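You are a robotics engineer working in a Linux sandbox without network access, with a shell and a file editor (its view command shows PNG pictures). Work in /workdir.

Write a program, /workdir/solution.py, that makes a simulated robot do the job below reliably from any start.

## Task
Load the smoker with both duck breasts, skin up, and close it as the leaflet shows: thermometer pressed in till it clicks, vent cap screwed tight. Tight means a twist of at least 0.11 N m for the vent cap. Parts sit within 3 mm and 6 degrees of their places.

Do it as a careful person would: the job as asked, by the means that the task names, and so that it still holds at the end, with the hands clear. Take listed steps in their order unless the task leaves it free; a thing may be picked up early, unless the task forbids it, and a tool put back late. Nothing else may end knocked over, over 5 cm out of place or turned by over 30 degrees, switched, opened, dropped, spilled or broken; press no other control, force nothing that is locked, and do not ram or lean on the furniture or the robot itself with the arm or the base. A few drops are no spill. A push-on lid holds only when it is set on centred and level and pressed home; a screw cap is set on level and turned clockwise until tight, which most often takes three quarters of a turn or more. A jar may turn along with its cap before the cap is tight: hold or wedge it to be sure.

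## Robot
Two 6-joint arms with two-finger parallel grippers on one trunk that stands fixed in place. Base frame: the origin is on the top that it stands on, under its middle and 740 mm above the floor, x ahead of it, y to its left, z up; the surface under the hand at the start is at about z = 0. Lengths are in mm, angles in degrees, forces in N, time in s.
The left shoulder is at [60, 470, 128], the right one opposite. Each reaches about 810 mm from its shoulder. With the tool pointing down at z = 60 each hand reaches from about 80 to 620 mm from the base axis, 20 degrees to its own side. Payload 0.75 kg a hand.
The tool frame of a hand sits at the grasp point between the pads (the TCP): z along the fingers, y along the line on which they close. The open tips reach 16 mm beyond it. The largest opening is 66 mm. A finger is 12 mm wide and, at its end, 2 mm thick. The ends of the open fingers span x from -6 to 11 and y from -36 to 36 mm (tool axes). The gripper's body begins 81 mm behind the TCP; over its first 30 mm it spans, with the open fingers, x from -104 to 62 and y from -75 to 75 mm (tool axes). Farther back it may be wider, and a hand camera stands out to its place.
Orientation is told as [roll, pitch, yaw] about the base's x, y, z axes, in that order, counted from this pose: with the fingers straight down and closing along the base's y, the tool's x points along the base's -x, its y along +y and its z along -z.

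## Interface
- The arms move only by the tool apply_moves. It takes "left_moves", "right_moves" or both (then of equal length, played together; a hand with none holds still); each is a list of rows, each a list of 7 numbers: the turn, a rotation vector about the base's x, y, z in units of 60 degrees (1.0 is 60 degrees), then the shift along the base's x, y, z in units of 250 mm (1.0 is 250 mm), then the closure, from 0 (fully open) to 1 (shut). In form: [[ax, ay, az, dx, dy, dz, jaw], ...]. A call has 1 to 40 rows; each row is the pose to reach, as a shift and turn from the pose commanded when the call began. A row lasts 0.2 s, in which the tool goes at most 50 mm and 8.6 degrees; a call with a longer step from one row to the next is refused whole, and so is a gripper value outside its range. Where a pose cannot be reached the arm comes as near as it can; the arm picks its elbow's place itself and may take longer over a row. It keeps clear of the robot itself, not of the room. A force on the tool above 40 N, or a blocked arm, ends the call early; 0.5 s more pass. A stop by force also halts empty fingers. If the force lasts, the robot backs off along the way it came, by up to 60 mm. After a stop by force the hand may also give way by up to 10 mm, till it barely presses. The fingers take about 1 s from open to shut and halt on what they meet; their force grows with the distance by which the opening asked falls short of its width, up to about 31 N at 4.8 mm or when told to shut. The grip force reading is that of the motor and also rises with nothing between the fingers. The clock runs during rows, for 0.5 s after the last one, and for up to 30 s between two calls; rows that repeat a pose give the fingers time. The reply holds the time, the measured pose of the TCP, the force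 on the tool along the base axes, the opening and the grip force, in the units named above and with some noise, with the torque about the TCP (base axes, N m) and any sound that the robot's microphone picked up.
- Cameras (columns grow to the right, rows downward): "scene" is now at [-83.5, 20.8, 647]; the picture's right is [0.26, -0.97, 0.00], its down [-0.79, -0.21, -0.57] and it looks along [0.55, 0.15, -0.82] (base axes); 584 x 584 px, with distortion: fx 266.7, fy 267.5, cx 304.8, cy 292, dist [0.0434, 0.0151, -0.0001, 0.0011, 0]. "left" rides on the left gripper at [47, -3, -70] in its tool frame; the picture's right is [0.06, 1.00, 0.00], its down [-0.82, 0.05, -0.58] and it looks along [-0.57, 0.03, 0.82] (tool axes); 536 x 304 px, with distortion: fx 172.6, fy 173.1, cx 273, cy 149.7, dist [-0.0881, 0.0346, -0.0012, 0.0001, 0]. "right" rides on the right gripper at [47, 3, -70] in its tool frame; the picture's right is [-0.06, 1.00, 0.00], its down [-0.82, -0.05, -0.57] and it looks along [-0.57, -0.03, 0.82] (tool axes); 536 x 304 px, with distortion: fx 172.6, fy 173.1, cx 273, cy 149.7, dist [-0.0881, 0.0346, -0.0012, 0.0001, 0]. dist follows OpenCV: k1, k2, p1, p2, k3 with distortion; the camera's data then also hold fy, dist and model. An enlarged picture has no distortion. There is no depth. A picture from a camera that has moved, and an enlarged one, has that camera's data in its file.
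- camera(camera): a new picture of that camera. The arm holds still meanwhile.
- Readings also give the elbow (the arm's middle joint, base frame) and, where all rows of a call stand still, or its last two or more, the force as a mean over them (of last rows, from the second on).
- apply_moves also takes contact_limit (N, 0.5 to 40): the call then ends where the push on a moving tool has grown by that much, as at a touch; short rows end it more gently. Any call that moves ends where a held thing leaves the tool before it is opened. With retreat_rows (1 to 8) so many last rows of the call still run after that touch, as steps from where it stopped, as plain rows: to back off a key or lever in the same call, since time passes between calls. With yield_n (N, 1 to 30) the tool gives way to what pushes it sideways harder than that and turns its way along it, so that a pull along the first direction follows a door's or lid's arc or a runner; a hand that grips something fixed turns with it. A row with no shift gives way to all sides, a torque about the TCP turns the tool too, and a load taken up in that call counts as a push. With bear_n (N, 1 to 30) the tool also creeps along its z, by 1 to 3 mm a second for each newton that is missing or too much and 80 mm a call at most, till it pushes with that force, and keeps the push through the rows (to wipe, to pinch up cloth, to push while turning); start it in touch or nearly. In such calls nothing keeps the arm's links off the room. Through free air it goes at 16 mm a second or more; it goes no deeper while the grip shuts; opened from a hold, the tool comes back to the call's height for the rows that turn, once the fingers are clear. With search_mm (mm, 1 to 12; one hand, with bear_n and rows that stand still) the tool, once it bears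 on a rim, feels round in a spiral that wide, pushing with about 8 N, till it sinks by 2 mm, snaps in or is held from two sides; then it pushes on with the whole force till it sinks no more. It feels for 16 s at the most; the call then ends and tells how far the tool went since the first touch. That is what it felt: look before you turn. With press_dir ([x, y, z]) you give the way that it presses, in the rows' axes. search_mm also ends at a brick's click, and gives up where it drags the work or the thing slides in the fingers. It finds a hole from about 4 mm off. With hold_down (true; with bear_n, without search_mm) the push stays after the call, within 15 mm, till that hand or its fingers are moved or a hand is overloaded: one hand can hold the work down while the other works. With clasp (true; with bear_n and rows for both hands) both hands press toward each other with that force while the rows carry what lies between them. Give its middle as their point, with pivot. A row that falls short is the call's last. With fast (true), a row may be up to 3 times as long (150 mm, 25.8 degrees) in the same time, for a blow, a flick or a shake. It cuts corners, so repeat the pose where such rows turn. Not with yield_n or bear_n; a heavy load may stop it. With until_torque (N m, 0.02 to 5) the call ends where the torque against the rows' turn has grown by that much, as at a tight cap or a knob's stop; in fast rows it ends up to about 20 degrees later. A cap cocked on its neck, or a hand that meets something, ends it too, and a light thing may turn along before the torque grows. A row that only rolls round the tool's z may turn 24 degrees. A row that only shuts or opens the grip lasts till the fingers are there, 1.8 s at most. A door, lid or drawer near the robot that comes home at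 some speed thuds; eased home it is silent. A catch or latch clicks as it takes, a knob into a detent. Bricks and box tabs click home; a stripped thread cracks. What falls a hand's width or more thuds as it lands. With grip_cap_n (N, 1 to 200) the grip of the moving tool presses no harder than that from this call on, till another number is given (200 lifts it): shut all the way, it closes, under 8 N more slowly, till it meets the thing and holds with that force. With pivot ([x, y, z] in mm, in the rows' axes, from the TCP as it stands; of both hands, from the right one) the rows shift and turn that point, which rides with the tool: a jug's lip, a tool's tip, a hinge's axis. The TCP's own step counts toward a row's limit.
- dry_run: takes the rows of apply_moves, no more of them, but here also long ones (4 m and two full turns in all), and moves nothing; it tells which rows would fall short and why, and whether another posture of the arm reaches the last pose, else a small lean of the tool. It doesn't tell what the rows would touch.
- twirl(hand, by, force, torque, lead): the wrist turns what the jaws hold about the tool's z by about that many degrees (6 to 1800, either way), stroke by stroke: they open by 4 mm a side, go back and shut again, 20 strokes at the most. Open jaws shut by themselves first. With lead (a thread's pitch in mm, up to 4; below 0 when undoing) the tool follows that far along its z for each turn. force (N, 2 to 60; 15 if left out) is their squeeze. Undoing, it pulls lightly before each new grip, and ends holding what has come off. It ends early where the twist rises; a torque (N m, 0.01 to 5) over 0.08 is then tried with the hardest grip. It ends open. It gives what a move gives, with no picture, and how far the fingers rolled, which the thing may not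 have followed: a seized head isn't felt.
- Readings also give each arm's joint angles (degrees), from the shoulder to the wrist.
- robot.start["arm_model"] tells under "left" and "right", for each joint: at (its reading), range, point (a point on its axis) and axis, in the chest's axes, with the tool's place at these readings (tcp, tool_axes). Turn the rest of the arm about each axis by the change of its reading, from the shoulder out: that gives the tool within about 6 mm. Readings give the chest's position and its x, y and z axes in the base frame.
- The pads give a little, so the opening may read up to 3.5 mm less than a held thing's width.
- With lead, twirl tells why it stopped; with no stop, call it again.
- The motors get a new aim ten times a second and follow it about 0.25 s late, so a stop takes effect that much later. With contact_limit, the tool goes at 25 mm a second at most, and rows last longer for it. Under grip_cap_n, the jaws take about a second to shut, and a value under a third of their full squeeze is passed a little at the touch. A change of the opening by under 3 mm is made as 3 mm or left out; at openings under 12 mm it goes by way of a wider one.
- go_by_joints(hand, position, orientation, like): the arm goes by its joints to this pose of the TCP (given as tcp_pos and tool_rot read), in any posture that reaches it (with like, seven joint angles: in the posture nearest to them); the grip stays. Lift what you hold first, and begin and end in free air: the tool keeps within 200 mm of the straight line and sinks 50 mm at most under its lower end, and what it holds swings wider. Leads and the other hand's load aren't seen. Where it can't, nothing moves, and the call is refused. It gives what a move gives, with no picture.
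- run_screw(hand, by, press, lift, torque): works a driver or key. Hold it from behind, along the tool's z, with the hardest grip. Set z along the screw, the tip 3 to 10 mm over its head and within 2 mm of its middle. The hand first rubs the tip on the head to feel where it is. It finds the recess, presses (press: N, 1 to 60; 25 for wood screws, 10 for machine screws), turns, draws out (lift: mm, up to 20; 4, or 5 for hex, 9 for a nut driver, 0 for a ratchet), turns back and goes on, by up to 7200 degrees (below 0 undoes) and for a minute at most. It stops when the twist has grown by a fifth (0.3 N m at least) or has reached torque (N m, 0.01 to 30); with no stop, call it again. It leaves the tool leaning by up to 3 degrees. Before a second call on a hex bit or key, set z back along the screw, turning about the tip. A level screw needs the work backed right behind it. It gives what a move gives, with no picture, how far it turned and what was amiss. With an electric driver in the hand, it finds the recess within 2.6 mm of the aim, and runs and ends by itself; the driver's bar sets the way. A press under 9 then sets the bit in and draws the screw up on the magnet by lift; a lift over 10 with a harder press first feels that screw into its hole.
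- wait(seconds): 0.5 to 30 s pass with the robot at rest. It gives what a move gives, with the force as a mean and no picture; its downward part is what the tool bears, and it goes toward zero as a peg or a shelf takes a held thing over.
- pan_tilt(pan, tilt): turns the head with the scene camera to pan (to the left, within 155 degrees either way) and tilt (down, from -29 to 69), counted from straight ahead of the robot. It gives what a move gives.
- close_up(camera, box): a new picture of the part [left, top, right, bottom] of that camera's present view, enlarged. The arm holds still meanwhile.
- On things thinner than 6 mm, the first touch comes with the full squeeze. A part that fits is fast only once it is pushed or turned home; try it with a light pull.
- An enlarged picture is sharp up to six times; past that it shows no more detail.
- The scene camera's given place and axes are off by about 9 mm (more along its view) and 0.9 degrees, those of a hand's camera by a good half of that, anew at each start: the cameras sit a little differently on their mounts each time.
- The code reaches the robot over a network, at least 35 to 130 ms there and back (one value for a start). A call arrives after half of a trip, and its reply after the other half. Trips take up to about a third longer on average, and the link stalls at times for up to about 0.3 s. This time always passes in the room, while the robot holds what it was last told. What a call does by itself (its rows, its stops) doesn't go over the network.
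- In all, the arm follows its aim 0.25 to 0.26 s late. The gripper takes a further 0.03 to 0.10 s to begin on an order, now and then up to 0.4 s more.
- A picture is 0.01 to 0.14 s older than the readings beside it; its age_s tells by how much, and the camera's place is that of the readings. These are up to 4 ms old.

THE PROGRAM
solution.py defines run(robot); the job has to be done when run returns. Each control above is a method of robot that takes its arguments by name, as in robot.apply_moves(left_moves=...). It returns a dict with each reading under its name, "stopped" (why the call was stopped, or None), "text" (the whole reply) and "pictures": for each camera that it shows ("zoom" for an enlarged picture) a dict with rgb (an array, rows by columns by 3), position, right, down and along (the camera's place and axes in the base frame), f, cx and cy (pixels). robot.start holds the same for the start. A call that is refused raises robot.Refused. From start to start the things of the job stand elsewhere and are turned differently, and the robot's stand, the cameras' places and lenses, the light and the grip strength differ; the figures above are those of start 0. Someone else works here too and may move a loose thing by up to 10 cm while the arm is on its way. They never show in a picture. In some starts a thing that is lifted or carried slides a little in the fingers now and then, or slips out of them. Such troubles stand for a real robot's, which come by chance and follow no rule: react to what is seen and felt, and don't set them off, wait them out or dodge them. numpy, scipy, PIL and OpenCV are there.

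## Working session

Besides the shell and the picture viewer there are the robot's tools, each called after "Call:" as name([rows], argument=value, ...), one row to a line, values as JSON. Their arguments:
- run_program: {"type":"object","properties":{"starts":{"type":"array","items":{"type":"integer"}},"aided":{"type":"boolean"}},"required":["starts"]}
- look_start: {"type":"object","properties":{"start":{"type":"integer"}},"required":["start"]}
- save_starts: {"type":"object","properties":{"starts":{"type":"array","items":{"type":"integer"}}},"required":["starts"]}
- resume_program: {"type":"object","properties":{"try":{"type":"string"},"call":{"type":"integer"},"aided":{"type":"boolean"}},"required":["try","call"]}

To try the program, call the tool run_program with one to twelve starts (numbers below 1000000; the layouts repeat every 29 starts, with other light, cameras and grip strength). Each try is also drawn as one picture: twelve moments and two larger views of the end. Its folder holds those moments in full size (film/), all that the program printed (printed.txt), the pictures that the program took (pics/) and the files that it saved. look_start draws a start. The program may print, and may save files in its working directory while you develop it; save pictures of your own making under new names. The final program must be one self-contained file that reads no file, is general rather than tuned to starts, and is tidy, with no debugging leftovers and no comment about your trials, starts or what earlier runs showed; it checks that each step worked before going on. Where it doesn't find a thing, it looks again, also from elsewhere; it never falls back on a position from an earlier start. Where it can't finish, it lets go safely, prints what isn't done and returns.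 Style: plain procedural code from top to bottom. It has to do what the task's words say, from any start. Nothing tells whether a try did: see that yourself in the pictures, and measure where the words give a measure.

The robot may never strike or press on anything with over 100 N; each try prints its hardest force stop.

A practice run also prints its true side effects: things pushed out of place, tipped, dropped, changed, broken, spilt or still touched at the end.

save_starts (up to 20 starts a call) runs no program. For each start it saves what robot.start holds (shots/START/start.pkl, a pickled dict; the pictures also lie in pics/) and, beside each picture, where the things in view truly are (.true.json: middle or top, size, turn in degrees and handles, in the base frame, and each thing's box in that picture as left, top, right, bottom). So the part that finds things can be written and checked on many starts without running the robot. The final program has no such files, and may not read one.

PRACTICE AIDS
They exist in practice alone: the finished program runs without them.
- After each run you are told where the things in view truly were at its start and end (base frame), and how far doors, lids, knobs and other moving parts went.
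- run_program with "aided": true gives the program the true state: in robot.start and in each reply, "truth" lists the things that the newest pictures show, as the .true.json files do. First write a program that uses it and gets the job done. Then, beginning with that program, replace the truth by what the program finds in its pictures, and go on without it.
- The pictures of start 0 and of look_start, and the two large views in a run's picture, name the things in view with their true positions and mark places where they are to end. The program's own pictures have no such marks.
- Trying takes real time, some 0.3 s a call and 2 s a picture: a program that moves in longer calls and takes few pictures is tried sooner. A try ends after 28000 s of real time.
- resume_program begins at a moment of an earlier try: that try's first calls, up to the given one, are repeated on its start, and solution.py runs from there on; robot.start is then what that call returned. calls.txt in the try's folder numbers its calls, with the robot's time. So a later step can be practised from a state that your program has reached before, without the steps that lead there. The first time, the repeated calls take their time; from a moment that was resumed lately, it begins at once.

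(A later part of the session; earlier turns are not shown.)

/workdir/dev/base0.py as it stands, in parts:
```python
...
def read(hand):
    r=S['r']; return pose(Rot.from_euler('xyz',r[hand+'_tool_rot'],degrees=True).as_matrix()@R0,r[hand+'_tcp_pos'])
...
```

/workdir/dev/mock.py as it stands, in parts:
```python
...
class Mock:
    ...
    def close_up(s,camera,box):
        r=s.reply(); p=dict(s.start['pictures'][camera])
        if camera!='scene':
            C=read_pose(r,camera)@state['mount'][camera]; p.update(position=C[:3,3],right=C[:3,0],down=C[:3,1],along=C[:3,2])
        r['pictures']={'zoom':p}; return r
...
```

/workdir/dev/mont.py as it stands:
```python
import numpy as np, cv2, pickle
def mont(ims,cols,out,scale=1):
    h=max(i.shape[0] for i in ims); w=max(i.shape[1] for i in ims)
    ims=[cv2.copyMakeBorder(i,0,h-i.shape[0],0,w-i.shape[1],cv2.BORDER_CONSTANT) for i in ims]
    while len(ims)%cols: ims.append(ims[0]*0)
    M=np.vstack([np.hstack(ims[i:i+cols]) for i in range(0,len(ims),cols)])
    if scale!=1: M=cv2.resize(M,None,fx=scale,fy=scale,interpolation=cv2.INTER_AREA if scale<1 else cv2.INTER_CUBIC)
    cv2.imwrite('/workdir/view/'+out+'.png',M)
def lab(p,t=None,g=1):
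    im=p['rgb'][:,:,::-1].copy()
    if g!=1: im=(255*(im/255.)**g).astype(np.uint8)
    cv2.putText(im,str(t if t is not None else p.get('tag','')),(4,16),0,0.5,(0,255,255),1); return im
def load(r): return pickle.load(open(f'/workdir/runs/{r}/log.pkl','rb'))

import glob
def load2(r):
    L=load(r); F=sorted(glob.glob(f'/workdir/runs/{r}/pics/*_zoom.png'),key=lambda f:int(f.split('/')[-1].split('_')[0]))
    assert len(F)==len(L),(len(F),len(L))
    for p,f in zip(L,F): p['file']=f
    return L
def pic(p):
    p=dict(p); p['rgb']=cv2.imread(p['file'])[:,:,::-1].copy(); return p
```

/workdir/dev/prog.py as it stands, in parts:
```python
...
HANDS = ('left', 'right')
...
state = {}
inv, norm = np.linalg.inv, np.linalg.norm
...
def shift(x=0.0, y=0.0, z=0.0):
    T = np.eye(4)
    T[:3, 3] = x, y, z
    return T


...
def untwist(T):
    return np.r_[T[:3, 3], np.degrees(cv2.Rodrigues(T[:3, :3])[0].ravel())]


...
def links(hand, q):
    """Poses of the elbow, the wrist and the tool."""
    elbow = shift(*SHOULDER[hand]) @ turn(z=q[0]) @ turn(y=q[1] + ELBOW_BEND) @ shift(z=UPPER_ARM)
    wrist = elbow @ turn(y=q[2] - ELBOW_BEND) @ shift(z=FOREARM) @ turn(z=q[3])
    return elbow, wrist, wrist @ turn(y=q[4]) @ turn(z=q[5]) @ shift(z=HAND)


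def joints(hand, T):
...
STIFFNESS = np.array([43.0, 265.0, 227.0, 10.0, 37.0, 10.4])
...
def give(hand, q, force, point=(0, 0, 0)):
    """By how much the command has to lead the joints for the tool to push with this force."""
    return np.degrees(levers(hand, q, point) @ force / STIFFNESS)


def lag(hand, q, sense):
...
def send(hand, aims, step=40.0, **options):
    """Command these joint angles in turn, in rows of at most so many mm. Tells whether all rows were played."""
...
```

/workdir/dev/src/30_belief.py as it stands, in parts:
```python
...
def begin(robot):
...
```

```bash
cd /workdir/dev; cat harness.py exp7.py exp5.py mock.py exp8.py build.sh; cat ../solution.py
```

```text
from off import *
LOG=open('log.txt','w'); N=[0]; VIEWS=[]
os.makedirs('ov',exist_ok=True)
def pr(*a): print(f"[{state['reply'].get('t',0):.0f}]",*a,file=LOG,flush=True)
def f1(v): return ' '.join(f'{x:.1f}' for x in np.ravel(v))
def wrap(name,after):
    g=getattr(P,name)
    def w(*a,**k):
        r=g(*a,**k); after(r,*a,**k); return r
    setattr(P,name,w); globals()[name]=w
_fit=P.fit; LAST={}
def fitw(views,T,root,*a,**k):
    r=_fit(views,T,root,*a,**k); LAST.update(T0=T,T=T@twist(root@r[0]),sup=r[2],m=norm(r[0]),d=root@r[0]); return r
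P.fit=fitw
_snap=P.snap
def snapw(cam,box=None):
    p=_snap(cam,box); N[0]+=1; p['no']=N[0]; return p
P.snap=snapw
def m_after(r,p,cam,name,*a,**k):
    q=LAST['sup'].mean() if len(LAST['sup']) else 0; sc=screens_for(name,cam+' camera')
    if 'no' not in p: return
    pr(f"  see#{p['no']} {cam[0]} {name} {'ok' if r else 'FAIL' if r is False else 'none'} q{q:.2f} n{len(LAST['sup'])} m{LAST['m']:.1f} d {f1(LAST['d'])}")
    p['ov']=overlay(p,kind_of(name),LAST['T'],sc,im=p.get('ov'),col=(0,0,255) if 'ov' not in p else (0,255,0))
    im=p['ov'].copy(); cv2.putText(im,f"#{p['no']} {name} {q:.2f} t{state['reply'].get('t',0):.0f}",(4,16),0,.5,(0,255,255),1); cv2.imwrite(f"ov/{p['no']:03d}.jpg",im)
    VIEWS.append(dict(no=p['no'],name=name,cam=cam,T=LAST['T'],T0=LAST['T0'],q=q,ok=bool(r),sc=sc,f=p['f'],cx=p['cx'],cy=p['cy'],mask=np.packbits(p['mask']),held=holder(name),W=where(name)))
wrap('measure',m_after)
DRV=[]
def r_after(r,reply):
    if 'drive' in state: DRV.append({h:(state['drive'][h].get('command',state['q'][h]).copy(),state['q'][h].copy(),reply[h+'_wrist_force'],reply[h+'_moment'],reply['t']) for h in HANDS})
    if reply.get('stopped'): pr('  STOP',reply['stopped'])
    t=reply.get('text','')
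    for l in t.split('\n'):
        if any(w in l.lower() for w in('heard','click','thud','crack','short','felt')): pr('  TEXT',l[:200])
wrap('note_reply',r_after)
_sj=P.set_jaw
def set_jaw(h,w,**k):
    T=where(h); r=_sj(h,w,**k); pr(f"  jaw {h[0]} {w:.0f} -> {r} F{state['reply'][h+'_gripper_force']} moved {f1((where(h)-T)[:3,3])}"); return r
P.set_jaw=set_jaw
wrap('offset',lambda r,n,T: pr('  off',n,f1(r),'xy',f1((inv(where('pan'))@where(n))[:2,3]),'F',(state['reply'][holder(n)+'_wrist_force'][2],round(state['errors'][SLOT[holder(n)][16]],2)) if holder(n) else ''))
for n in('take','put','calibrate_fingers'):
    if hasattr(P,n): wrap(n,lambda r,*a,n=n,**k: pr(n,[x for x in a if isinstance(x,str)],r))
def dump(): pickle.dump(VIEWS,open('views.pkl','wb')); pickle.dump(DRV,open('drv.pkl','wb'))
def report(robot):
    r=robot.close_up(camera='scene',box=[0,0,584,584]); N[0]+=1
    if not r.get('truth'): return
    tr=truths(r['truth']); pan=truepose(tr['pan'])
    for n,t in tr.items():
        d=inv(pan)@truepose(t); d=d if abs(yaw_of(inv(pan)@where('pan')))<90 else turn(z=180)@d
        if n!='pan' and norm(d[:2,3])<125: pr('TRUE',n,f1(d[:3,3]),f"yaw {yaw_of(d):.0f} tilt {t['tilt']}")
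from harness import *
import traceback
START=int(os.getcwd().split('start')[-1])
def refresh(robot,only=None):
    r=robot.close_up(camera='scene',box=[0,0,584,584]); N[0]+=1; tr=truths(r['truth'])
    for n,t in tr.items():
        if only and kind_of(n) not in(kind_of(only),'pan') or n in state['fitted'] or holder(n): continue
        T=truepose(t)
        if n=='pan' and only:
            if apart(T,where(n))[0]<5: continue
        set_part(n,T,[3,3,.3,.15,.15,2] if n=='pan' else [5,5,2,2,2,3])
def txt(h):
    r=state['reply']; T=where(h); d=state['drive'][h]
    pr('   R',f1(T[:3,3]),'F',r[h+'_wrist_force'],'Mz %.3f'%twist_felt(h),'q5 %.1f lag %.2f'%(state['q'][h][5],d['command'][5]-state['q'][h][5]),'w',r[h+'_width'],r[h+'_gripper_force'],r['stopped'] or '')
HI=[0]
def hook(h):
    txt(h); HI[0]+=twist_felt(h)>.17
    return HI[0]>=8 or 'crack' in state['heard']
_send=P.send; TR=[False]
def sendw(h,*a,**k):
    r=_send(h,*a,**k)
    if TR[0]: txt(h)
    return r
P.send=sendw
def run(robot):
  try:
    begin(robot); state['hook']=hook; state['squeeze']=(8,14,200)[START%3]
    for h in HANDS: home(h)
    for h in HANDS: calibrate_fingers(h)
    refresh(robot)
    pr(look('scene','pan')); c=where('pan')[:3,3]
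    for h in HANDS:
        a=np.degrees(np.arctan2(*(c-SHOULDER[h])[1::-1]))
        for da,z in((0,200),(60,170)):
            travel(h,shift(c[0],c[1],z)@turn(z=a+da)@shift(x=-30)@DOWN); look(h,'pan')
        park(h)
    for n in ['lid','thermometer','cap']:
      carrier=SEATS[kind_of(n)][0]
      for attempt in range(3):
        S=seats(n); TS=[where(carrier)@x for x in S]; ex=[0]*len(S)
        if n=='lid': ex=[min(strain(h,T@shift(VENT,0,45)@turn(z=a)@DOWN) for a in(0,90,-90) for h in HANDS)+(T@[VENT,0,0,1])[0]/200 for T in TS]
        w=best_ways(n,[holder(n)],[(inv(state['poses'][n]),0)],list(zip(TS,ex))) if holder(n) else best_ways(n,HANDS,grasps(kind_of(n)),list(zip(TS,ex)))
        if not w: pr('no way',n); break
        c,h,g,k=w[0]; pr('WAY',n,h,c,tilt_of(g@DOWN))
        if not((holder(n) or take(n,h,g,hover_height(n,where(n)))) and put(n,carrier,S[k])):
            if holder(n) and not holds(n): let_go(n)
            rise(h,60); park(h); refresh(robot,n); look('scene','pan'); continue
        let_go(n,carrier); state['fitted'].add(n); set_jaw(h,66); look(h,carrier,n); offset(n,where(carrier)@S[k])
        park(h); look('scene',carrier,n); offset(n,where(carrier)@S[k]); report(robot)
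        if n=='thermometer': TR[0]=True; pr('PRESS',press_thermometer()); TR[0]=False; offset(n,where(carrier)@S[k])
        if n=='cap': pr('TIGHT',tighten_cap())
        for h in HANDS: park(h)
        report(robot)
        break
      if n not in state['fitted'] and n=='lid': break
  except Exception: pr(traceback.format_exc())
  dump()
import numpy as np
def run(robot):
    L=open('log.txt','w')
    print(robot.start['text'],file=L)
    def th():
        r=robot.close_up(camera='scene',box=[0,0,584,584])
        return [(t['name'],t['centre'],t.get('foot_top_z'),t['tilt']) for t in r['truth'] if 'therm' in t['name'] or 'lid' in t['name']]
    for i in range(14):
        r=robot.apply_moves(left_moves=[[0,0,0,0,0,-3/250,1]]*2)
        print(i,r['left_tcp_pos'],r['left_wrist_force'],r['stopped'],[k for k in r if 'sound' in k],th(),file=L)
        if i in(0,) or r['stopped'] or 'lick' in r['text'] or 'ound' in r['text']: print(r['text'],file=L)
        if r['stopped']: break
    r=robot.apply_moves(left_moves=[[0,0,0,0,0,k*20/250,1] for k in range(1,7)])
    print(r['text'],th(),file=L)
    L.close()
# kinematic stand-in for the robot: catches exceptions and planning failures. python mock.py MODULE layout...
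import sys,os,importlib
os.makedirs('/tmp/mock_start99',exist_ok=True); os.chdir('/tmp/mock_start99'); sys.path.insert(0,'/workdir/dev')
from off import *
from scipy.spatial.transform import Rotation as Ro
class Mock:
    class Refused(Exception): pass
    def __init__(s,k):
        s.start=pickle.load(open(f'/workdir/shots/{k}/start.pkl','rb')); s.truth=json.load(open(f'/workdir/shots/{k}/pics/000_scene.true.json'))['things']
        s.T={h:read_pose(s.start,h) for h in HANDS}; s.jaw={h:0 for h in HANDS}; s.t=0; s.n=0
    def reply(s):
        r=dict(t=s.t,stopped=None,text='heard: click',truth=s.truth); s.n+=1
        for h in HANDS:
            q=joints(h,s.T[h]); d=state['drive'][h]
            T=links(h,q-lag(h,q,d['sense']))[2] if 'sense' in d else s.T[h]
            w=66*(1-s.jaw[h]); tip=carry(where(h),np.array([2,0,12.]))
            for n in state['poses']:
                k=kind_of(n)
                if k in GRIPS and (holder(n)==h or distance(SOLIDS[k],carry(inv(where(n)),tip[None]))[0]<(22 if k=='cup' else 1)): w=max(w,GRIPS[k][1]-1)
            r.update({h+'_tcp_pos':T[:3,3].tolist(),h+'_tool_rot':Ro.from_matrix((T@DOWN)[:3,:3]).as_euler('xyz',degrees=True).tolist(),h+'_width':w,h+'_gripper_force':0,h+'_wrist_force':[0,0,0],h+'_moment':[0,0,.3*(q[5]>60)]})
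        return r
    def apply_moves(s,**k):
        for h in HANDS:
            rows=k.get(h+'_moves')
            if not rows: continue
            assert len(rows)<=40; T0=s.T[h]
            for r in rows:
                T=turn(*np.array(r[:3])*60)@shift(*-T0[:3,3])@T0; T[:3,3]=T0[:3,3]+np.array(r[3:6])*250
                d,a=apart(T,s.T[h]); assert d<50.01 and a<8.61,(d,a); assert 0<=r[6]<=1
                q=joints(h,T)
                if apart(links(h,q)[2],T)[0]>1 or abs(q[5])>179 or q[4]>129 or q[1]>73: print('  OUT OF REACH',h,q,T[:3,3])
                s.T[h]=T; s.jaw[h]=r[6]; s.t+=.2
        s.t+=.6; return s.reply()
    def go_by_joints(s,hand,position,orientation): s.T[hand]=shift(*position)@DOWN; return s.reply()
    def wait(s,seconds): s.t+=seconds; return s.reply()
    def close_up(s,camera,box):
        r=s.reply(); p=dict(s.start['pictures'][camera])
        if camera!='scene':
            C=read_pose(r,camera)@state['mount'][camera]; p.update(position=C[:3,3],right=C[:3,0],down=C[:3,1],along=C[:3,2])
        r['pictures']={'zoom':p}; return r
P.measure=lambda *a,**k: True
P.measure_fingers=lambda *a,**k: True
M=importlib.import_module(sys.argv[1])
import harness
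P.measure=lambda *a,**k: True
for k in sys.argv[2:]:
    R=Mock(int(k)); t=time.time(); harness.LOG.seek(0); harness.LOG.truncate()
    if hasattr(M,'mocked'): M.mocked(R)
    M.run(R); L=open('log.txt').read()
    print('==',k,f'{R.t:.0f}s {R.n} calls cpu {time.time()-t:.0f}',' | '.join(l.split('] ')[1] for l in L.split('\n') if any(w in l for w in('WAY','no way','False','PRESS','TIGHT','NOT'))))
    if 'Traceback' in L: print(L[L.index('Traceback'):][-900:])
from harness import *
def run(robot):
    begin(robot)
    for h in HANDS: home(h)
    pics=survey(); r=robot.close_up(camera='scene',box=[0,0,584,584])
    pickle.dump(dict(pics=[{k:v for k,v in p.items() if k!='rgb'} for p in pics],truth=r['truth'],truth0=robot.start['truth'],reply={k:v for k,v in state['reply'].items() if k!='pictures'}),open('survey.pkl','wb'))
#!/bin/bash
cd /workdir/dev; cat src/*.py > prog.py
import sys; sys.path.insert(0,'/workdir/dev')
from exp7 import run
```

```bash
cd /workdir/runs; for s in 100 99 140; do echo == $s; grep -n -A32 "TRUE thermometer" 018_start$s/log.txt | grep -E " R |PRESS|STOP|TEXT|TRUE" | head -40 | cut -c1-150; done; sed -n 140,160p 018_start100/calls.txt | cut -c1-200; cat ../dev/off.py | head -40
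```

```text
== 100
119:[156] TRUE thermometer 97.0 1.3 94.0 yaw -120 tilt 2
120-[161]    R 480.1 38.0 200.2 F [-13.5, 13.6, -6.3] Mz 0.002 q5 -2.0 lag 0.20 w 66.0 0.1 
121-[162]    R 480.4 37.5 200.4 F [-12.3, 12.9, -6.1] Mz -0.011 q5 -1.9 lag 0.15 w 66.0 0.0 
125-[164]    R 480.6 37.0 200.2 F [-1.9, 1.6, 1.9] Mz -0.008 q5 -2.0 lag 0.23 w 0.0 25.5 
127-[165]    R 482.6 39.3 162.2 F [-2.3, 1.6, 2.4] Mz -0.032 q5 -1.8 lag 0.03 w 0.0 26.1 
128-[166]    R 483.0 35.1 167.4 F [13.7, -13.8, 4.4] Mz 0.037 q5 -2.5 lag -0.06 w 0.0 25.8 
129-[167]    R 483.8 36.1 168.4 F [7.4, -8.2, -0.1] Mz 0.009 q5 -2.5 lag -0.04 w 0.0 25.3 
130-[168]    R 484.2 37.6 167.7 F [14.0, -15.8, 3.9] Mz -0.056 q5 -2.6 lag 0.06 w 0.0 25.2 
131-[168]    R 483.7 38.5 163.8 F [-8.2, 8.8, -2.5] Mz -0.048 q5 -2.6 lag 0.01 w 0.0 25.8 
132-[169]    R 484.0 37.4 167.4 F [-1.0, 0.4, -5.7] Mz -0.001 q5 -2.1 lag -0.43 w 0.0 25.8 
133-[170]    R 484.4 37.3 169.7 F [13.7, -13.5, 2.7] Mz 0.038 q5 -2.1 lag -0.40 w 0.0 26.2 
134-[172]    R 484.7 36.2 160.7 F [7.0, -7.0, 11.3] Mz -0.004 q5 -2.1 lag -0.46 w 0.0 25.6 
135-[173]    R 484.1 36.8 159.8 F [3.0, -1.6, 10.4] Mz -0.024 q5 -2.2 lag -0.08 w 0.0 25.9 
136-[174]    R 482.7 37.6 154.1 F [5.2, -4.2, 11.8] Mz 0.000 q5 -2.1 lag -0.29 w 0.0 25.7 
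137-[175]    R 482.4 37.9 153.4 F [8.1, -5.2, 17.0] Mz -0.006 q5 -2.2 lag -0.12 w 0.0 25.5 
138-[176]    R 482.3 38.1 153.1 F [14.2, -11.8, 20.2] Mz -0.025 q5 -2.2 lag -0.21 w 0.0 25.9 
139-[176]    R 482.5 39.0 152.8 F [3.3, -3.1, 16.3] Mz -0.022 q5 -2.2 lag -0.21 w 0.0 25.9 
140-[177]    R 481.4 39.6 152.9 F [2.3, -0.6, 18.4] Mz 0.008 q5 -2.2 lag -0.17 w 0.0 25.6 
141-[178]    R 481.2 39.8 152.7 F [17.3, -16.4, 29.7] Mz 0.028 q5 -2.2 lag -0.20 w 0.0 25.7 
142-[179]   STOP stopped in row 1 (left hand): the force on the tool passed its limit at 40 N (the readings are from after the stop); the commanded po
143-[179]    R 480.5 41.2 153.0 F [2.7, -3.1, 2.1] Mz -0.018 q5 -2.2 lag 0.00 w 0.0 0.0 stopped in row 1 (left hand): the force on the tool passed its
144-[181]    R 481.4 40.4 210.6 F [-13.2, 13.6, -7.3] Mz 0.023 q5 -2.3 lag 0.06 w 0.0 0.0 
145-[183]    R 480.7 40.2 211.3 F [3.6, -3.0, 2.5] Mz -0.007 q5 -2.3 lag 0.05 w 66.0 0.0 
149-[183] PRESS False
151-[189] TRUE lid 0.0 1.0 87.5 yaw 1 tilt 0
152:[189] TRUE thermometer 98.1 2.3 84.0 yaw -119 tilt 1
190:[227] TRUE thermometer 98.1 2.3 84.0 yaw -119 tilt 1
191-[227] TRUE cap -88.0 0.5 102.5 yaw -59 tilt 0
197-[246]    R 297.6 32.4 119.4 F [0.7, -0.5, 4.8] Mz 0.031 q5 -140.2 lag 0.74 w 31.0 11.3 
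198-[247]    R 297.4 32.2 119.2 F [-3.9, 7.2, 1.1] Mz -0.009 q5 -132.0 lag 0.56 w 30.7 12.5 
199-[248]    R 297.2 32.2 119.1 F [-1.5, 1.9, 3.5] Mz 0.051 q5 -124.0 lag 0.57 w 30.7 12.4 
200-[249]    R 297.1 32.3 119.0 F [-2.7, 4.1, 3.5] Mz 0.050 q5 -116.1 lag 0.65 w 30.7 12.5 
201-[250]    R 297.0 32.3 118.9 F [-0.6, 3.8, 4.7] Mz 0.071 q5 -108.2 lag 0.74 w 30.7 12.5 
202-[250]    R 296.9 32.4 118.9 F [-3.1, 5.0, 2.8] Mz 0.061 q5 -100.1 lag 0.65 w 30.4 12.4 
203-[251]    R 296.8 32.5 118.8 F [3.7, -6.7, 10.6] Mz 0.032 q5 -92.0 lag 0.49 w 30.4 12.6 
204-[252]    R 296.8 32.6 118.7 F [1.6, -2.7, 6.3] Mz 0.050 q5 -84.0 lag 0.49 w 30.4 12.1 
205-[253]    R 296.8 32.6 118.6 F [1.2, -2.1, 8.3] Mz 0.062 q5 -75.8 lag 0.38 w 30.4 11.6 
206-[254]    R 296.9 32.7 118.5 F [0.4, -2.8, 8.8] Mz 0.030 q5 -67.7 lag 0.21 w 30.4 11.8 
207-[254]    R 297.3 32.7 117.5 F [4.4, -7.5, 12.3] Mz 0.060 q5 -60.0 lag 0.52 w 30.7 12.7 
208-[255]    R 297.2 32.7 117.4 F [-8.1, 13.0, -0.5] Mz 0.079 q5 -52.0 lag 0.54 w 30.4 12.4 
== 99
98:[119] TRUE thermometer 98.0 1.0 93.0 yaw -29 tilt 1
99-[124]    R 446.2 -16.9 198.6 F [-10.5, -12.7, -4.9] Mz -0.030 q5 8.6 lag -0.31 w 65.9 0.0 
100-[125]    R 446.1 -16.5 198.6 F [-3.5, -5.6, 0.0] Mz 0.027 q5 8.4 lag -0.11 w 65.9 0.0 
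104-[126]    R 445.0 -15.0 198.3 F [-1.6, -2.2, 0.7] Mz 0.041 q5 8.1 lag 0.15 w 0.0 25.6 
106-[128]    R 446.9 -17.5 166.3 F [0.0, 0.5, 3.5] Mz 0.015 q5 8.3 lag -0.03 w 0.0 25.5 
107-[129]    R 446.3 -16.5 170.2 F [13.0, 15.0, 3.8] Mz -0.025 q5 9.1 lag -0.17 w 0.0 26.3 
108-[129]    R 448.3 -18.3 165.2 F [2.4, 3.3, 4.8] Mz 0.035 q5 8.7 lag 0.18 w 0.0 25.8 
109-[130]    R 445.2 -18.6 166.4 F [11.1, 11.1, 0.2] Mz -0.035 q5 9.0 lag -0.10 w 0.0 25.8 
110-[131]    R 446.0 -17.5 164.9 F [-10.9, -14.9, -4.7] Mz -0.018 q5 9.1 lag -0.25 w 0.0 25.7 
111-[132]    R 446.0 -15.3 170.3 F [8.6, 9.3, -0.1] Mz -0.004 q5 9.3 lag -0.41 w 0.0 25.6 
112-[133]    R 446.3 -15.9 165.2 F [0.5, 2.7, 3.4] Mz 0.007 q5 9.0 lag -0.14 w 0.0 25.2 
113-[133]    R 447.3 -15.4 160.2 F [4.0, 6.7, 10.8] Mz 0.020 q5 8.9 lag -0.33 w 0.0 25.7 
114-[134]    R 446.7 -16.5 155.4 F [-0.2, 1.4, 8.6] Mz -0.008 q5 8.8 lag -0.22 w 0.0 26.0 
115-[135]    R 446.7 -16.8 153.2 F [-3.9, -2.8, 9.9] Mz -0.007 q5 8.7 lag -0.26 w 0.0 25.7 
116-[136]    R 446.4 -17.3 153.2 F [0.1, 1.3, 11.2] Mz 0.037 q5 8.6 lag -0.15 w 0.0 25.3 
117-[137]    R 446.6 -17.2 152.9 F [7.9, 10.3, 19.3] Mz 0.049 q5 8.6 lag -0.30 w 0.0 25.6 
118-[138]    R 446.0 -17.8 150.0 F [10.5, 13.8, 20.7] Mz 0.017 q5 8.7 lag -0.43 w 0.0 25.9 
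119-[138]    R 445.8 -17.9 149.9 F [2.4, 5.1, 16.4] Mz 0.063 q5 8.6 lag -0.21 w 0.0 25.4 
120-[139]    R 445.8 -18.2 149.9 F [12.8, 17.5, 24.2] Mz 0.050 q5 8.4 lag -0.18 w 0.0 25.9 
121-[140]    R 445.2 -19.3 147.5 F [16.0, 20.8, 26.2] Mz 0.025 q5 8.5 lag -0.38 w 0.0 25.8 
122-[141]   STOP stopped in row 1 (right hand): the force on the tool passed its limit at 40 N (the readings are from after the stop); the commanded p
123-[141]    R 444.2 -19.4 147.4 F [-5.9, -5.9, -3.3] Mz 0.023 q5 8.5 lag 0.00 w 0.0 0.0 stopped in row 1 (right hand): the force on the tool passed i
124-[143]    R 445.0 -18.6 204.7 F [-11.9, -14.9, -6.8] Mz 0.017 q5 7.9 lag -0.00 w 0.0 0.1 
125-[145]    R 446.0 -17.6 205.0 F [-2.4, -2.0, 1.8] Mz 0.021 q5 7.8 lag 0.01 w 65.9 0.0 
129-[145] PRESS False
132:[150] TRUE thermometer 97.7 -1.2 78.0 yaw -29 tilt 1
170:[189] TRUE thermometer 97.7 -1.2 78.0 yaw -29 tilt 1
171-[189] TRUE cap -88.2 -1.8 102.5 yaw 90 tilt 0
177-[204]    R 270.3 41.1 120.8 F [-3.1, 6.2, -0.2] Mz 0.030 q5 -135.3 lag 0.45 w 31.4 6.2 
178-[204]    R 270.5 41.1 120.8 F [-2.4, 4.9, 1.7] Mz 0.040 q5 -127.3 lag 0.44 w 31.4 5.0 
179-[205]    R 270.6 41.1 120.7 F [-2.9, 4.1, 0.9] Mz 0.060 q5 -119.3 lag 0.41 w 31.4 5.4 
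180-[206]    R 270.7 41.2 120.8 F [-2.6, 4.6, 1.2] Mz 0.030 q5 -111.1 lag 0.20 w 31.4 5.4 
181-[207]    R 270.8 41.2 120.8 F [-2.6, 4.4, 2.4] Mz 0.080 q5 -103.4 lag 0.50 w 31.4 5.4 
182-[208]    R 270.9 41.1 120.7 F [-3.0, 4.4, 0.9] Mz 0.050 q5 -95.4 lag 0.46 w 31.4 5.7 
183-[208]    R 271.0 41.0 120.7 F [-2.9, 4.7, 1.8] Mz 0.050 q5 -87.4 lag 0.47 w 31.4 5.6 
184-[209]    R 271.0 41.0 120.6 F [-2.5, 4.5, 2.4] Mz 0.020 q5 -79.2 lag 0.28 w 31.4 5.3 
185-[210]    R 271.1 40.9 120.6 F [-3.0, 4.0, 1.8] Mz 0.060 q5 -71.2 lag 0.36 w 31.4 5.4 
186-[210]    R 271.1 40.8 120.6 F [-2.9, 5.4, 0.2] Mz 0.060 q5 -63.2 lag 0.36 w 31.4 5.7 
187-[211]    R 271.2 40.6 120.4 F [0.1, -0.1, 2.5] Mz 0.020 q5 -55.1 lag 0.18 w 31.4 5.7 
188-[212]    R 271.2 40.5 120.4 F [-2.7, 4.0, -0.4] Mz 0.030 q5 -47.2 lag 0.34 w 31.4 5.4 
== 140
103:[134] TRUE thermometer 98.5 0.2 92.0 yaw -30 tilt 1
104-[139]    R 437.7 -33.2 197.8 F [-10.5, -12.3, -5.8] Mz -0.014 q5 3.3 lag -0.16 w 65.9 0.0 
105-[140]    R 438.0 -32.5 197.9 F [-10.6, -12.7, -6.0] Mz -0.018 q5 3.3 lag -0.19 w 65.9 0.0 
109-[142]    R 436.8 -30.3 196.9 F [1.3, 0.9, 3.5] Mz 0.000 q5 3.0 lag 0.08 w 0.0 19.9 
111-[143]    R 438.5 -34.4 166.1 F [-1.1, 0.3, 2.0] Mz -0.049 q5 2.9 lag 0.20 w 0.0 19.7 
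112-[144]    R 437.1 -30.8 167.3 F [11.7, 13.7, 2.3] Mz 0.024 q5 3.3 lag 0.34 w 0.0 19.8 
113-[145]    R 438.8 -30.5 162.7 F [-11.0, -11.0, -4.2] Mz -0.042 q5 3.6 lag 0.01 w 0.0 20.3 
114-[146]    R 439.1 -31.8 168.0 F [9.8, 11.6, 1.9] Mz 0.028 q5 3.6 lag -0.00 w 0.0 19.6 
115-[147]    R 435.3 -30.2 167.0 F [12.5, 13.7, 2.5] Mz 0.004 q5 3.9 lag -0.29 w 0.0 20.2 
116-[148]    R 436.2 -31.8 166.5 F [-2.3, -1.8, 1.7] Mz -0.010 q5 3.8 lag -0.16 w 0.0 19.6 
117-[148]    R 438.2 -32.1 165.1 F [-10.3, -12.4, -4.3] Mz -0.002 q5 3.6 lag 0.04 w 0.0 20.2 
118-[150]    R 438.5 -32.0 159.7 F [2.1, 5.0, 8.8] Mz 0.017 q5 3.5 lag 0.12 w 0.0 20.1 
119-[151]    R 437.9 -33.1 156.2 F [3.1, 2.5, 8.6] Mz 0.037 q5 3.8 lag -0.02 w 0.0 20.1 
120-[152]    R 437.6 -33.6 155.3 F [1.6, 2.5, 8.4] Mz 0.012 q5 4.1 lag -0.05 w 0.0 19.9 
121-[152]    R 437.6 -33.7 153.1 F [7.9, 11.0, 17.3] Mz 0.065 q5 4.2 lag 0.11 w 0.0 19.9 
122-[153]    R 437.4 -34.1 152.8 F [-4.9, -4.4, 8.1] Mz 0.066 q5 4.2 lag 0.20 w 0.0 20.0 
123-[154]    R 437.5 -34.2 152.8 F [11.7, 15.5, 20.2] Mz 0.080 q5 4.3 lag 0.08 w 0.0 19.5 
124-[155]    R 437.2 -34.6 152.8 F [4.9, 8.5, 18.4] Mz 0.054 q5 4.5 lag 0.05 w 0.0 20.6 
125-[156]    R 436.3 -35.8 152.0 F [14.6, 18.6, 26.3] Mz 0.053 q5 4.6 lag 0.09 w 0.0 19.4 
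126-[157]   STOP stopped in row 1 (right hand): the force on the tool passed its limit at 40 N (the readings are from after the stop); the commanded p
127-[157]    R 436.4 -36.1 152.7 F [-5.4, -7.0, -3.3] Mz -0.025 q5 5.0 lag 0.00 w 0.0 0.0 stopped in row 1 (right hand): the force on the tool passed 
128-[159]    R 437.8 -34.6 209.1 F [-11.8, -12.3, -6.3] Mz -0.026 q5 4.6 lag -0.11 w 0.0 0.1 
129-[161]    R 439.3 -33.4 208.4 F [2.3, 2.3, 3.4] Mz 0.021 q5 4.5 lag 0.05 w 65.9 0.1 
133-[161] PRESS False
135-[166] TRUE lid 0.2 -1.0 87.5 yaw -1 tilt 0
136:[166] TRUE thermometer 98.0 -2.0 83.0 yaw -32 tilt 1
179:[212] TRUE thermometer 98.0 -2.0 83.0 yaw -32 tilt 1
180-[212] TRUE cap -88.5 1.1 102.5 yaw -30 tilt 0
186-[234]    R 254.3 8.6 122.3 F [-3.1, -8.3, -0.1] Mz 0.061 q5 -141.5 lag 0.64 w 30.0 28.9 
187-[235]    R 254.2 8.6 122.2 F [-3.5, -8.2, 0.2] Mz 0.041 q5 -133.2 lag 0.31 w 30.0 29.1 
188-[236]    R 254.1 8.6 122.2 F [-3.6, -7.1, 0.2] Mz 0.061 q5 -125.6 lag 0.65 w 30.0 29.1 
189-[237]    R 254.1 8.7 122.2 F [-2.8, -8.1, 1.4] Mz 0.072 q5 -117.5 lag 0.55 w 30.0 29.1 
190-[238]    R 254.1 8.7 122.2 F [-5.7, -11.9, 0.2] Mz 0.024 q5 -109.5 lag 0.57 w 30.0 28.5 
191-[239]    R 254.1 8.7 122.2 F [-7.4, -15.2, -0.3] Mz 0.033 q5 -101.1 lag 0.23 w 30.0 29.0 
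192-[240]    R 254.1 8.7 122.1 F [-7.6, -15.1, -0.1] Mz 0.004 q5 -93.3 lag 0.35 w 30.0 29.4 
193-[240]    R 254.1 8.7 122.1 F [3.1, 8.4, 9.4] Mz 0.029 q5 -85.3 lag 0.35 w 30.0 28.8 
194-[241]    R 254.2 8.8 122.0 F [1.9, 6.6, 11.6] Mz 0.039 q5 -77.4 lag 0.48 w 30.0 28.9 
195-[242]    R 254.0 8.9 122.0 F [1.9, 3.1, 8.1] Mz 0.009 q5 -68.9 lag -0.03 w 30.0 29.5 
196-[243]    R 254.0 8.9 122.0 F [-3.7, -8.0, -0.1] Mz 0.042 q5 -61.2 lag 0.33 w 30.0 28.8 
197-[244]    R 254.1 8.9 121.9 F [2.2, 6.2, 11.7] Mz 0.059 q5 -53.5 lag 0.62 w 30.0 29.0 
140 166.9 s apply_moves
141 167.7 s apply_moves
142 168.5 s apply_moves
143 169.3 s apply_moves
144 170.1 s apply_moves
145 172.1 s apply_moves
146 173.1 s apply_moves
147 174.0 s apply_moves
148 174.8 s apply_moves
149 175.6 s apply_moves
150 176.4 s apply_moves
151 177.2 s apply_moves
152 177.9 s apply_moves
153 179.0 s apply_moves
154 180.6 s apply_moves
155 183.2 s apply_moves
156 183.3 s close_up
157 187.8 s apply_moves
158 188.6 s go_by_joints
159 188.7 s close_up
160 192.5 s apply_moves
# offline helpers
import os; os.environ['OMP_NUM_THREADS']=os.environ['OPENBLAS_NUM_THREADS']='1'
import sys,pickle,time,types,glob,json
import numpy as np, cv2
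import prog as P
from prog import *
from mont import mont,lab,load,load2,pic
np.set_printoptions(precision=1,suppress=True,linewidth=200)
NAMES={'smoker pan':'pan','steel cup':'cup','oak chip puck':'puck','drip tray':'tray','wire rack':'rack','duck breast':'duck','smoker lid':'lid','dial thermometer':'thermometer','vent cap':'cap'}
def truepose(t,az=None):
    R=turn(z=t['yaw'])
    if t['tilt']>170: R=R@turn(x=180)
    return shift(*t['centre'])@R@shift(z=-t['size'][2]/2)
def truths(tr):
    out={}
    for t in tr:
        n=NAMES.get(t['name'])
        if n=='duck': n='duck2' if 'duck1' in out else 'duck1'
        if n: out[n]=t
    return out
def overlay(p,kind,T,screens=(),im=None,col=(0,0,255),sc=1,g=.7,edges=None):
    if im is None: im=cv2.resize((255*(p['rgb'][:,:,::-1]/255.)**g).astype(np.uint8),None,fx=sc,fy=sc,interpolation=cv2.INTER_CUBIC)
    _,px,_=samples(p,P.EDGES[kind] if edges is None else edges,P.SOLIDS.get(kind,()),screens,T)
    for u in px: cv2.circle(im,tuple(np.round(((u+.5)*sc-.5)*8).astype(int)),8,col,-1,cv2.LINE_AA,3)
    return im
def fake(run):
    s=int(run.split('start')[1]); 
    st=pickle.load(open(f'/workdir/shots/{s%29}/start.pkl','rb'))
    for c in('scene','left','right'):
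        j=json.load(open(f'/workdir/runs/{run}/pics/000_{c}.json')); st['pictures'][c].update({k:j[k] for k in('f','cx','cy') if k in j})
    begin(types.SimpleNamespace(start=st)); return st
def enter(p):
    state['reply']=p['r']
    for h in HANDS: note_joints(h,joints(h,read_pose(p['r'],h)))
    if p['cam']=='scene': state['head']=camera_pose(p)
    else: note_joints(p['cam'],joints(p['cam'],camera_pose(p)@inv(state['mount'][p['cam']])))
def plot(panels,out='a',W=1200,H=170,grid=0.5):
    ims=[]
    for series in panels:
        im=np.full((H,W,3),255,np.uint8); al=np.concatenate([np.ravel(s) for s in series]); lo,hi=np.nanmin(al),np.nanmax(al); lo-=.05*(hi-lo)+1e-6; hi+=.05*(hi-lo)
```

Call:
run_program(starts=[])

```text
refused: 1 to 12 whole numbers below 1000000
```

```bash
cd /workdir/dev; cat > exp9.py <<'EOF'
from off import *
L=open('log.txt','w')
def f1(v): return ' '.join(f'{x:.1f}' for x in np.ravel(v))
RUN,T0,H='018_start100',172.1,'left'
def run(robot):
    D=pickle.load(open(f'/workdir/runs/{RUN}/drv.pkl','rb')); d=min(D,key=lambda d:abs(d[H][4]-T0))
    st=pickle.load(open('/workdir/shots/13/start.pkl','rb')); s=dict(robot.start); s['pictures']=st['pictures']
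    begin(types.SimpleNamespace(start=s)); state['robot']=robot
    for h in HANDS: state['drive'][h].update(command=d[h][0].copy(),sense=np.zeros(6),bias=np.zeros(6))
    state['drive'][H]['jaw']=1.0
    def th():
        r=robot.close_up(camera='scene',box=[0,0,584,584])
        return [(t['centre'],t['tilt']) for t in r['truth'] if 'therm' in t['name'] or 'lid' in t['name']]
    def rep(tag):
        r=state['reply']; print(tag,f1(r[H+'_tcp_pos']),'rot',f1(r[H+'_tool_rot']),'F',r[H+'_wrist_force'],'q',f1(state['q'][H]),th(),state['heard'],(r['stopped'] or '')[:30],file=L,flush=True)
    rep('start'); tip=np.array([2,0,16.]); q0=state['q'][H].copy()
    for F in (12,14,16,18,20,22,24,26,28,30,32,34,36,38,39,39):
        q=state['q'][H]
        ok=send(H,[q+lag(H,q,np.zeros(6))+give(H,q,[0,0,-F],tip)],step=8); rep(F)
        if not ok or 'click' in state['heard']: break
    if 'click' not in state['heard']:
        for F in (45,55):
            q=state['q'][H]
            ok=send(H,[q+lag(H,q,np.zeros(6))+give(H,q,[0,0,-F],tip)],step=45); rep(F); print(state['reply']['text'][:400],file=L)
            if 'click' in state['heard']: break
    print(state['reply']['text'],file=L)
    q=state['q'][H]; send(H,[q,joints(H,shift(z=50)@links(H,q)[2])]); rep('end')
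EOF
sed -i 's/from exp[0-9]* import/from exp9 import/' ../solution.py; cat ../solution.py; python -c "import ast;ast.parse(open('exp9.py').read())"
```

```text
import sys; sys.path.insert(0,'/workdir/dev')
from exp9 import run
```

Call:
resume_program(try="018_start100", call=145, aided=true)

```text
start 100: the program ran to its end; ended at 188 s after 29 calls; force stops 3, the hardest at 48 N; side effects: none; picture: runs/019_start100/film.png
truly, at the start (base frame, mm): smoker pan middle [383.0, 34.0, 47.0], turned 1.0 degrees; steel cup middle [224.0, 235.0, 17.0], turned 128.0 degrees; oak chip puck middle [433.0, 250.0, 19.0], turned 168.0 degrees; drip tray middle [293.0, 406.0, 20.0], turned -89.0 degrees; wire rack middle [458.0, 408.0, 37.0], turned -89.0 degrees; duck breast middle [280.0, -265.0, 22.0], turned -85.0 degrees; duck breast middle [137.0, -271.0, 13.0], turned 168.0 degrees; smoker lid middle [477.0, -351.0, 29.0], turned 72.0 degrees; dial thermometer middle [263.0, -430.0, 35.0], turned -90.0 degrees; vent cap middle [174.0, -152.0, 9.0], turned -41.0 degrees; duck board middle [373.0, -310.0, 22.0], turned -90.0 degrees; smoker leaflet middle [643.0, 20.0, 133.0], turned -90.0 degrees; rack board middle [372.0, 362.0, 5.0], turned -89.0 degrees
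truly, at the end (base frame, mm): smoker pan middle [383.0, 35.0, 47.0], turned 2.0 degrees; steel cup middle [224.0, 235.0, 17.0], turned 128.0 degrees; oak chip puck middle [433.0, 250.0, 19.0], turned 168.0 degrees; drip tray middle [293.0, 406.0, 20.0], turned -89.0 degrees; wire rack middle [458.0, 408.0, 37.0], turned -89.0 degrees; duck breast middle [280.0, -265.0, 22.0], turned -85.0 degrees; duck breast middle [137.0, -271.0, 13.0], turned 168.0 degrees; smoker lid middle [382.0, 35.0, 107.0], turned 2.0 degrees; dial thermometer middle [480.0, 38.0, 110.0], turned -122.0 degrees; vent cap middle [174.0, -152.0, 9.0], turned -41.0 degrees; smoker leaflet middle [643.0, 20.0, 133.0], turned -90.0 degrees; blue tea towel middle [324.0, -589.0, 27.0], its own corners [[218.0, -520.0, 1.0], [353.0, -593.0, 1.0], [464.0, -575.0, 4.0], [229.0, -560.0, 38.0]], 15% lying open; rack board middle [372.0, 362.0, 5.0], turned -89.0 degrees; duck board middle [373.0, -310.0, 22.0], turned -90.0 degrees
```

```bash
cd /workdir/runs; cut -c1-260 019_start100/log.txt | head -50
```

```text
start 483.1 36.5 160.0 rot -0.7 -26.1 -43.6 F [6.4, -6.8, 10.1] q -45.8 34.1 56.5 0.3 63.3 -2.1 [([383.0, 35.0, 107.0], 0), ([482.0, 37.0, 117.0], 3)] [] 
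12 480.7 39.2 156.6 rot -0.6 -24.9 -43.6 F [8.6, -8.0, 10.3] q -45.8 34.2 56.7 0.4 64.2 -2.1 [([383.0, 35.0, 107.0], 0), ([480.0, 38.0, 114.0], 2)] [] 
14 478.2 41.8 153.5 rot -0.6 -23.8 -43.6 F [9.7, -10.7, 13.2] q -45.8 34.1 57.1 0.3 65.0 -2.1 [([383.0, 35.0, 107.0], 0), ([481.0, 38.0, 111.0], 2)] [] 
16 475.5 44.4 153.4 rot -0.6 -23.0 -43.6 F [12.6, -11.6, 16.9] q -45.8 33.8 57.4 0.3 65.7 -2.1 [([383.0, 35.0, 107.0], 0), ([481.0, 38.0, 111.0], 2)] [] 
18 472.6 47.4 153.1 rot -0.6 -22.2 -43.6 F [11.0, -11.1, 17.8] q -45.8 33.4 58.0 0.2 66.4 -2.1 [([383.0, 35.0, 107.0], 0), ([480.0, 38.0, 111.0], 2)] [] 
20 469.2 50.7 153.1 rot -0.6 -21.0 -43.6 F [9.7, -9.7, 19.4] q -45.8 33.2 58.1 0.2 67.7 -2.1 [([383.0, 35.0, 107.0], 0), ([480.0, 38.0, 111.0], 3)] [] 
22 464.7 55.5 150.8 rot -0.6 -19.1 -43.5 F [6.8, -7.3, 21.3] q -45.7 33.1 58.3 0.1 69.6 -2.2 [([383.0, 35.0, 107.0], 0), ([480.0, 38.0, 110.0], 2)] [] 
24 459.4 60.6 148.5 rot -0.6 -17.3 -43.5 F [6.2, -6.1, 23.0] q -45.7 32.7 58.9 0.1 71.0 -2.2 [([383.0, 35.0, 107.0], 0), ([481.0, 38.0, 110.0], 1)] [] 
26 451.7 67.9 115.7 rot -0.4 -12.1 -43.6 F [11.6, -13.3, 10.3] q -45.8 34.9 60.6 0.1 72.4 -2.1 [([383.0, 35.0, 107.0], 0), ([481.0, 38.0, 110.0], 1)] [] 
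28 449.7 70.3 115.4 rot -0.4 -11.6 -43.6 F [9.8, -11.2, 24.5] q -45.7 34.6 61.2 0.0 72.7 -2.1 [([383.0, 35.0, 107.0], 0), ([481.0, 38.0, 110.0], 1)] [] 
30 449.0 71.0 115.6 rot -0.4 -11.3 -43.6 F [13.7, -14.5, 28.0] q -45.7 34.6 61.1 0.0 73.0 -2.1 [([383.0, 35.0, 107.0], 0), ([481.0, 38.0, 110.0], 1)] [] 
32 447.1 72.1 115.8 rot -0.4 -10.9 -43.7 F [-6.4, 6.8, -3.5] q -45.8 34.4 61.3 -0.0 73.4 -2.0 [([382.0, 35.0, 107.0], 0), ([481.0, 38.0, 110.0], 1)] [] stopped in row 1 (left hand): 
45 443.0 76.1 115.8 rot -0.4 -10.2 -43.7 F [-8.9, 10.6, -4.5] q -45.8 33.6 62.6 -0.0 73.6 -2.1 [([382.0, 35.0, 107.0], 0), ([480.0, 38.0, 110.0], 1)] [] stopped in row 2 (left hand): 
t: 185.0
left_tcp_pos: [443.0, 76.1, 115.8]
left_tool_rot: [-0.4, -10.2, -43.7]
left_wrist_force: [-8.9, 10.6, -4.5]
left_moment: [-0.26, -0.16, -0.04]
left_width: 0.0
left_gripper_force: 0.0
left_joint angles: [45.8, 33.6, 0.0, 62.6, 0.0, 73.6, 2.1]
left_elbow: [210.0, 315.0, 345.0]
right_tcp_pos: [259.7, -469.8, 288.1]
right_tool_rot: [0.1, 0.3, -0.3]
right_wrist_force: [-1.1, 0.6, -0.5]
right_m
55 439.7 79.6 115.5 rot -0.3 -9.6 -43.7 F [-4.4, 4.8, 0.0] q -45.8 32.9 63.8 0.1 73.7 -2.1 [([382.0, 35.0, 107.0], 0), ([480.0, 38.0, 110.0], 1)] [] stopped in row 2 (left hand): 
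t: 186.3
left_tcp_pos: [439.7, 79.6, 115.5]
left_tool_rot: [-0.3, -9.6, -43.7]
left_wrist_force: [-4.4, 4.8, 0.0]
left_moment: [-0.1, 0.03, -0.02]
left_width: 0.0
left_gripper_force: 0.0
left_joint angles: [45.8, 33.1, 0.0, 63.5, 0.0, 73.8, 2.1]
left_elbow: [208.9, 317.2, 346.9]
right_tcp_pos: [259.7, -469.8, 288.1]
right_tool_rot: [0.1, 0.3, -0.3]
right_wrist_force: [-0.6, -0.8, -0.2]
right_momen
t: 186.3
left_tcp_pos: [439.7, 79.6, 115.5]
left_tool_rot: [-0.3, -9.6, -43.7]
left_wrist_force: [-4.4, 4.8, 0.0]
left_moment: [-0.1, 0.03, -0.02]
left_width: 0.0
left_gripper_force: 0.0
left_joint angles: [45.8, 33.1, 0.0, 63.5, 0.0, 73.8, 2.1]
left_elbow: [208.9, 317.2, 346.9]
right_tcp_pos: [259.7, -469.8, 288.1]
```

```bash
cd /workdir/dev; cat > t8.py <<'EOF'
from off import *
np.set_printoptions(precision=2,suppress=True,linewidth=200)
state['drive']={h:dict(rub=np.ones(6),bias=np.zeros(6),weight=0) for h in HANDS}
def J(h,q):
    T=links(h,q)[2]; out=[]
    for i in range(6):
        d=np.zeros(6); d[i]=.05; T2=links(h,q+d)[2]
        out.append(np.r_[(T2-T)[:3,3]/1000,np.radians(untwist(T2@inv(T))[3:])]/np.radians(.05))
    return np.array(out)
for RUN,H,a,b in(('018_start100','left',163,178.5),('018_start99','right',127,140.5)):
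    D=pickle.load(open(f'/workdir/runs/{RUN}/drv.pkl','rb'))
    for d in D:
        c,q,F,M,t=d[H]
        if a<t<b:
            tau=-J(H,q)@np.r_[F,M]; dq=c-q-lag(H,q,np.zeros(6))
            print(t,'tau',tau[[0,1,2,4]],'Kdq',(np.radians(dq)*STIFFNESS)[[0,1,2,4]],'q',q[[1,2,4]],'F',F,M)
EOF
python t8.py
```

```text
164.0 tau [ 0.18  1.01  0.07 -0.59] Kdq [ 0.01  6.78 -3.6   0.28] q [34.58 47.91 72.19] F [-1.9, 1.6, 1.9] [0.19, 0.25, -0.03]
165.3 tau [ 0.31  1.24  0.13 -0.64] Kdq [ 0.1   6.96 -1.04  0.16] q [37.56 48.87 72.36] F [-2.3, 1.6, 2.4] [0.29, 0.13, 0.01]
166.1 tau [-0.13  1.62  4.79  3.59] Kdq [ 0.   -6.94  4.09 -0.44] q [34.62 54.16 65.81] F [13.7, -13.8, 4.4] [0.15, 0.27, 0.0]
166.9 tau [ 0.26 -0.67  1.71  1.8 ] Kdq [ 0.22 -5.62  1.98 -0.29] q [34.41 54.4  65.58] F [7.4, -8.2, -0.1] [0.11, 0.14, 0.0]
167.7 tau [0.66 1.26 4.94 3.86] Kdq [ 0.13 -4.23  0.4   0.02] q [34.1  55.09 65.1 ] F [14.0, -15.8, 3.9] [0.24, 0.15, -0.03]
168.5 tau [-0.14 -0.82 -2.85 -2.12] Kdq [-0.17  5.78  1.08 -0.11] q [34.34 55.26 65.29] F [-8.2, 8.8, -2.5] [-0.17, -0.21, -0.04]
169.3 tau [ 0.23 -3.51 -2.48 -0.78] Kdq [-0.2  -5.66 -2.12 -0.07] q [34.19 54.97 65.23] F [-1.0, 0.4, -5.7] [0.12, 0.03, 0.03]
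170.1 tau [-0.21  0.79  4.35  3.63] Kdq [-0.16 -4.6   1.53  0.09] q [33.95 55.05 64.99] F [13.7, -13.5, 2.7] [-0.02, 0.1, 0.0]
172.1 tau [-0.08  6.15  5.81  2.39] Kdq [-0.13  6.81  1.11  0.21] q [34.15 56.46 63.28] F [7.0, -7.0, 11.3] [0.29, 0.25, 0.01]
173.1 tau [-0.59  5.97  4.4   1.27] Kdq [-0.14  9.14  3.13  0.06] q [34.17 56.5  63.52] F [3.0, -1.6, 10.4] [0.15, 0.16, -0.03]
174.0 tau [-0.48  6.97  5.8   2.21] Kdq [-0.14 10.18  2.24  0.49] q [34.37 57.06 63.47] F [5.2, -4.2, 11.8] [-0.01, -0.01, 0.0]
174.8 tau [-1.3  10.07  8.36  3.18] Kdq [-0.13 11.15  3.86  0.46] q [34.35 57.2  63.45] F [8.1, -5.2, 17.0] [-0.04, -0.03, -0.01]
175.6 tau [-1.15 11.53 11.04  4.82] Kdq [-0.16 13.1   4.98  0.76] q [34.29 57.35 63.36] F [14.2, -11.8, 20.2] [0.17, 0.12, -0.01]
176.4 tau [-0.13 10.24  7.65  2.72] Kdq [-0.19 14.87  6.3   0.92] q [34.25 57.45 63.4 ] F [3.3, -3.1, 16.3] [-0.32, -0.43, 0.01]
177.2 tau [-0.72 11.54  7.95  2.41] Kdq [-0.13 16.02  9.14  0.72] q [34.34 57.13 64.12] F [2.3, -0.6, 18.4] [-0.41, -0.33, -0.02]
177.9 tau [-0.55 17.56 16.17  7.06] Kdq [-0.15 18.57  8.34  1.47] q [34.27 57.3  64.03] F [17.3, -16.4, 29.7] [-0.24, -0.15, 0.0]
127.9 tau [-0.19  2.31  1.62  0.58] Kdq [-0.14  5.95  2.12  0.04] q [34.94 52.85 70.89] F [0.0, 0.5, 3.5] [0.15, -0.21, 0.0]
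128.7 tau [0.12 1.24 4.89 3.7 ] Kdq [ 0.05 -7.31  4.41 -0.54] q [31.61 58.94 64.2 ] F [13.0, 15.0, 3.8] [-0.13, 0.18, -0.01]
129.4 tau [-0.19  2.49  2.41  0.94] Kdq [-0.02  7.66 -1.46  0.31] q [31.47 60.2  62.9 ] F [2.4, 3.3, 4.8] [-0.2, 0.09, 0.0]
130.2 tau [ 0.73 -0.23  3.26  3.07] Kdq [ 0.03 -6.65  1.67  0.02] q [31.15 60.41 63.35] F [11.1, 11.1, 0.2] [0.22, -0.08, 0.01]
130.9 tau [ 0.8  -2.28 -5.44 -3.87] Kdq [ 0.01  6.88 -3.15  0.16] q [31.43 60.26 63.12] F [-10.9, -14.9, -4.7] [-0.07, 0.13, 0.0]
131.9 tau [ 0.31 -0.78  2.08  2.05] Kdq [-0.09 -7.21  0.52 -0.06] q [31.41 59.41 63.47] F [8.6, 9.3, -0.1] [-0.12, 0.19, 0.02]
132.6 tau [-0.78  1.96  1.79  0.75] Kdq [-0.19  5.84  2.12  0.1 ] q [31.69 59.79 63.22] F [0.5, 2.7, 3.4] [-0.03, -0.08, -0.03]
133.4 tau [-0.75  5.89  5.35  2.02] Kdq [-0.26  5.19  3.1  -0.1 ] q [31.83 60.56 62.1 ] F [4.0, 6.7, 10.8] [-0.27, 0.15, -0.02]
134.3 tau [-0.6   5.04  3.44  0.85] Kdq [-0.13  9.03  1.25  0.35] q [31.9  61.25 61.76] F [-0.2, 1.4, 8.6] [-0.06, 0.0, -0.03]
135.3 tau [-0.67  6.21  3.1   0.23] Kdq [-0.15  9.8   1.51  0.51] q [31.79 61.88 61.15] F [-3.9, -2.8, 9.9] [0.16, -0.17, -0.01]
136.1 tau [-0.44  6.57  4.46  1.09] Kdq [-0.13  9.2   4.37 -0.06] q [31.81 61.78 61.42] F [0.1, 1.3, 11.2] [-0.1, -0.05, -0.01]
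136.8 tau [-0.41 11.23 10.09  4.06] Kdq [-0.14 11.26  4.54  0.5 ] q [31.78 61.93 61.21] F [7.9, 10.3, 19.3] [0.0, -0.13, 0.01]
137.6 tau [-0.55 11.67 11.22  4.64] Kdq [-0.18 13.19  3.73  0.92] q [31.71 62.57 60.75] F [10.5, 13.8, 20.7] [-0.22, 0.11, -0.02]
138.4 tau [-0.91 10.02  7.83  2.79] Kdq [-0.15 13.66  4.8   0.87] q [31.53 62.95 60.35] F [2.4, 5.1, 16.4] [0.24, -0.36, 0.03]
139.2 tau [-0.94 13.9  13.73  5.98] Kdq [-0.13 14.95  6.96  0.91] q [31.46 63.07 60.3 ] F [12.8, 17.5, 24.2] [-0.08, -0.11, -0.01]
139.9 tau [-0.77 14.9  15.35  6.84] Kdq [-0.15 16.48  6.97  1.18] q [31.44 63.47 60.23] F [16.0, 20.8, 26.2] [-0.13, 0.02, -0.01]
```

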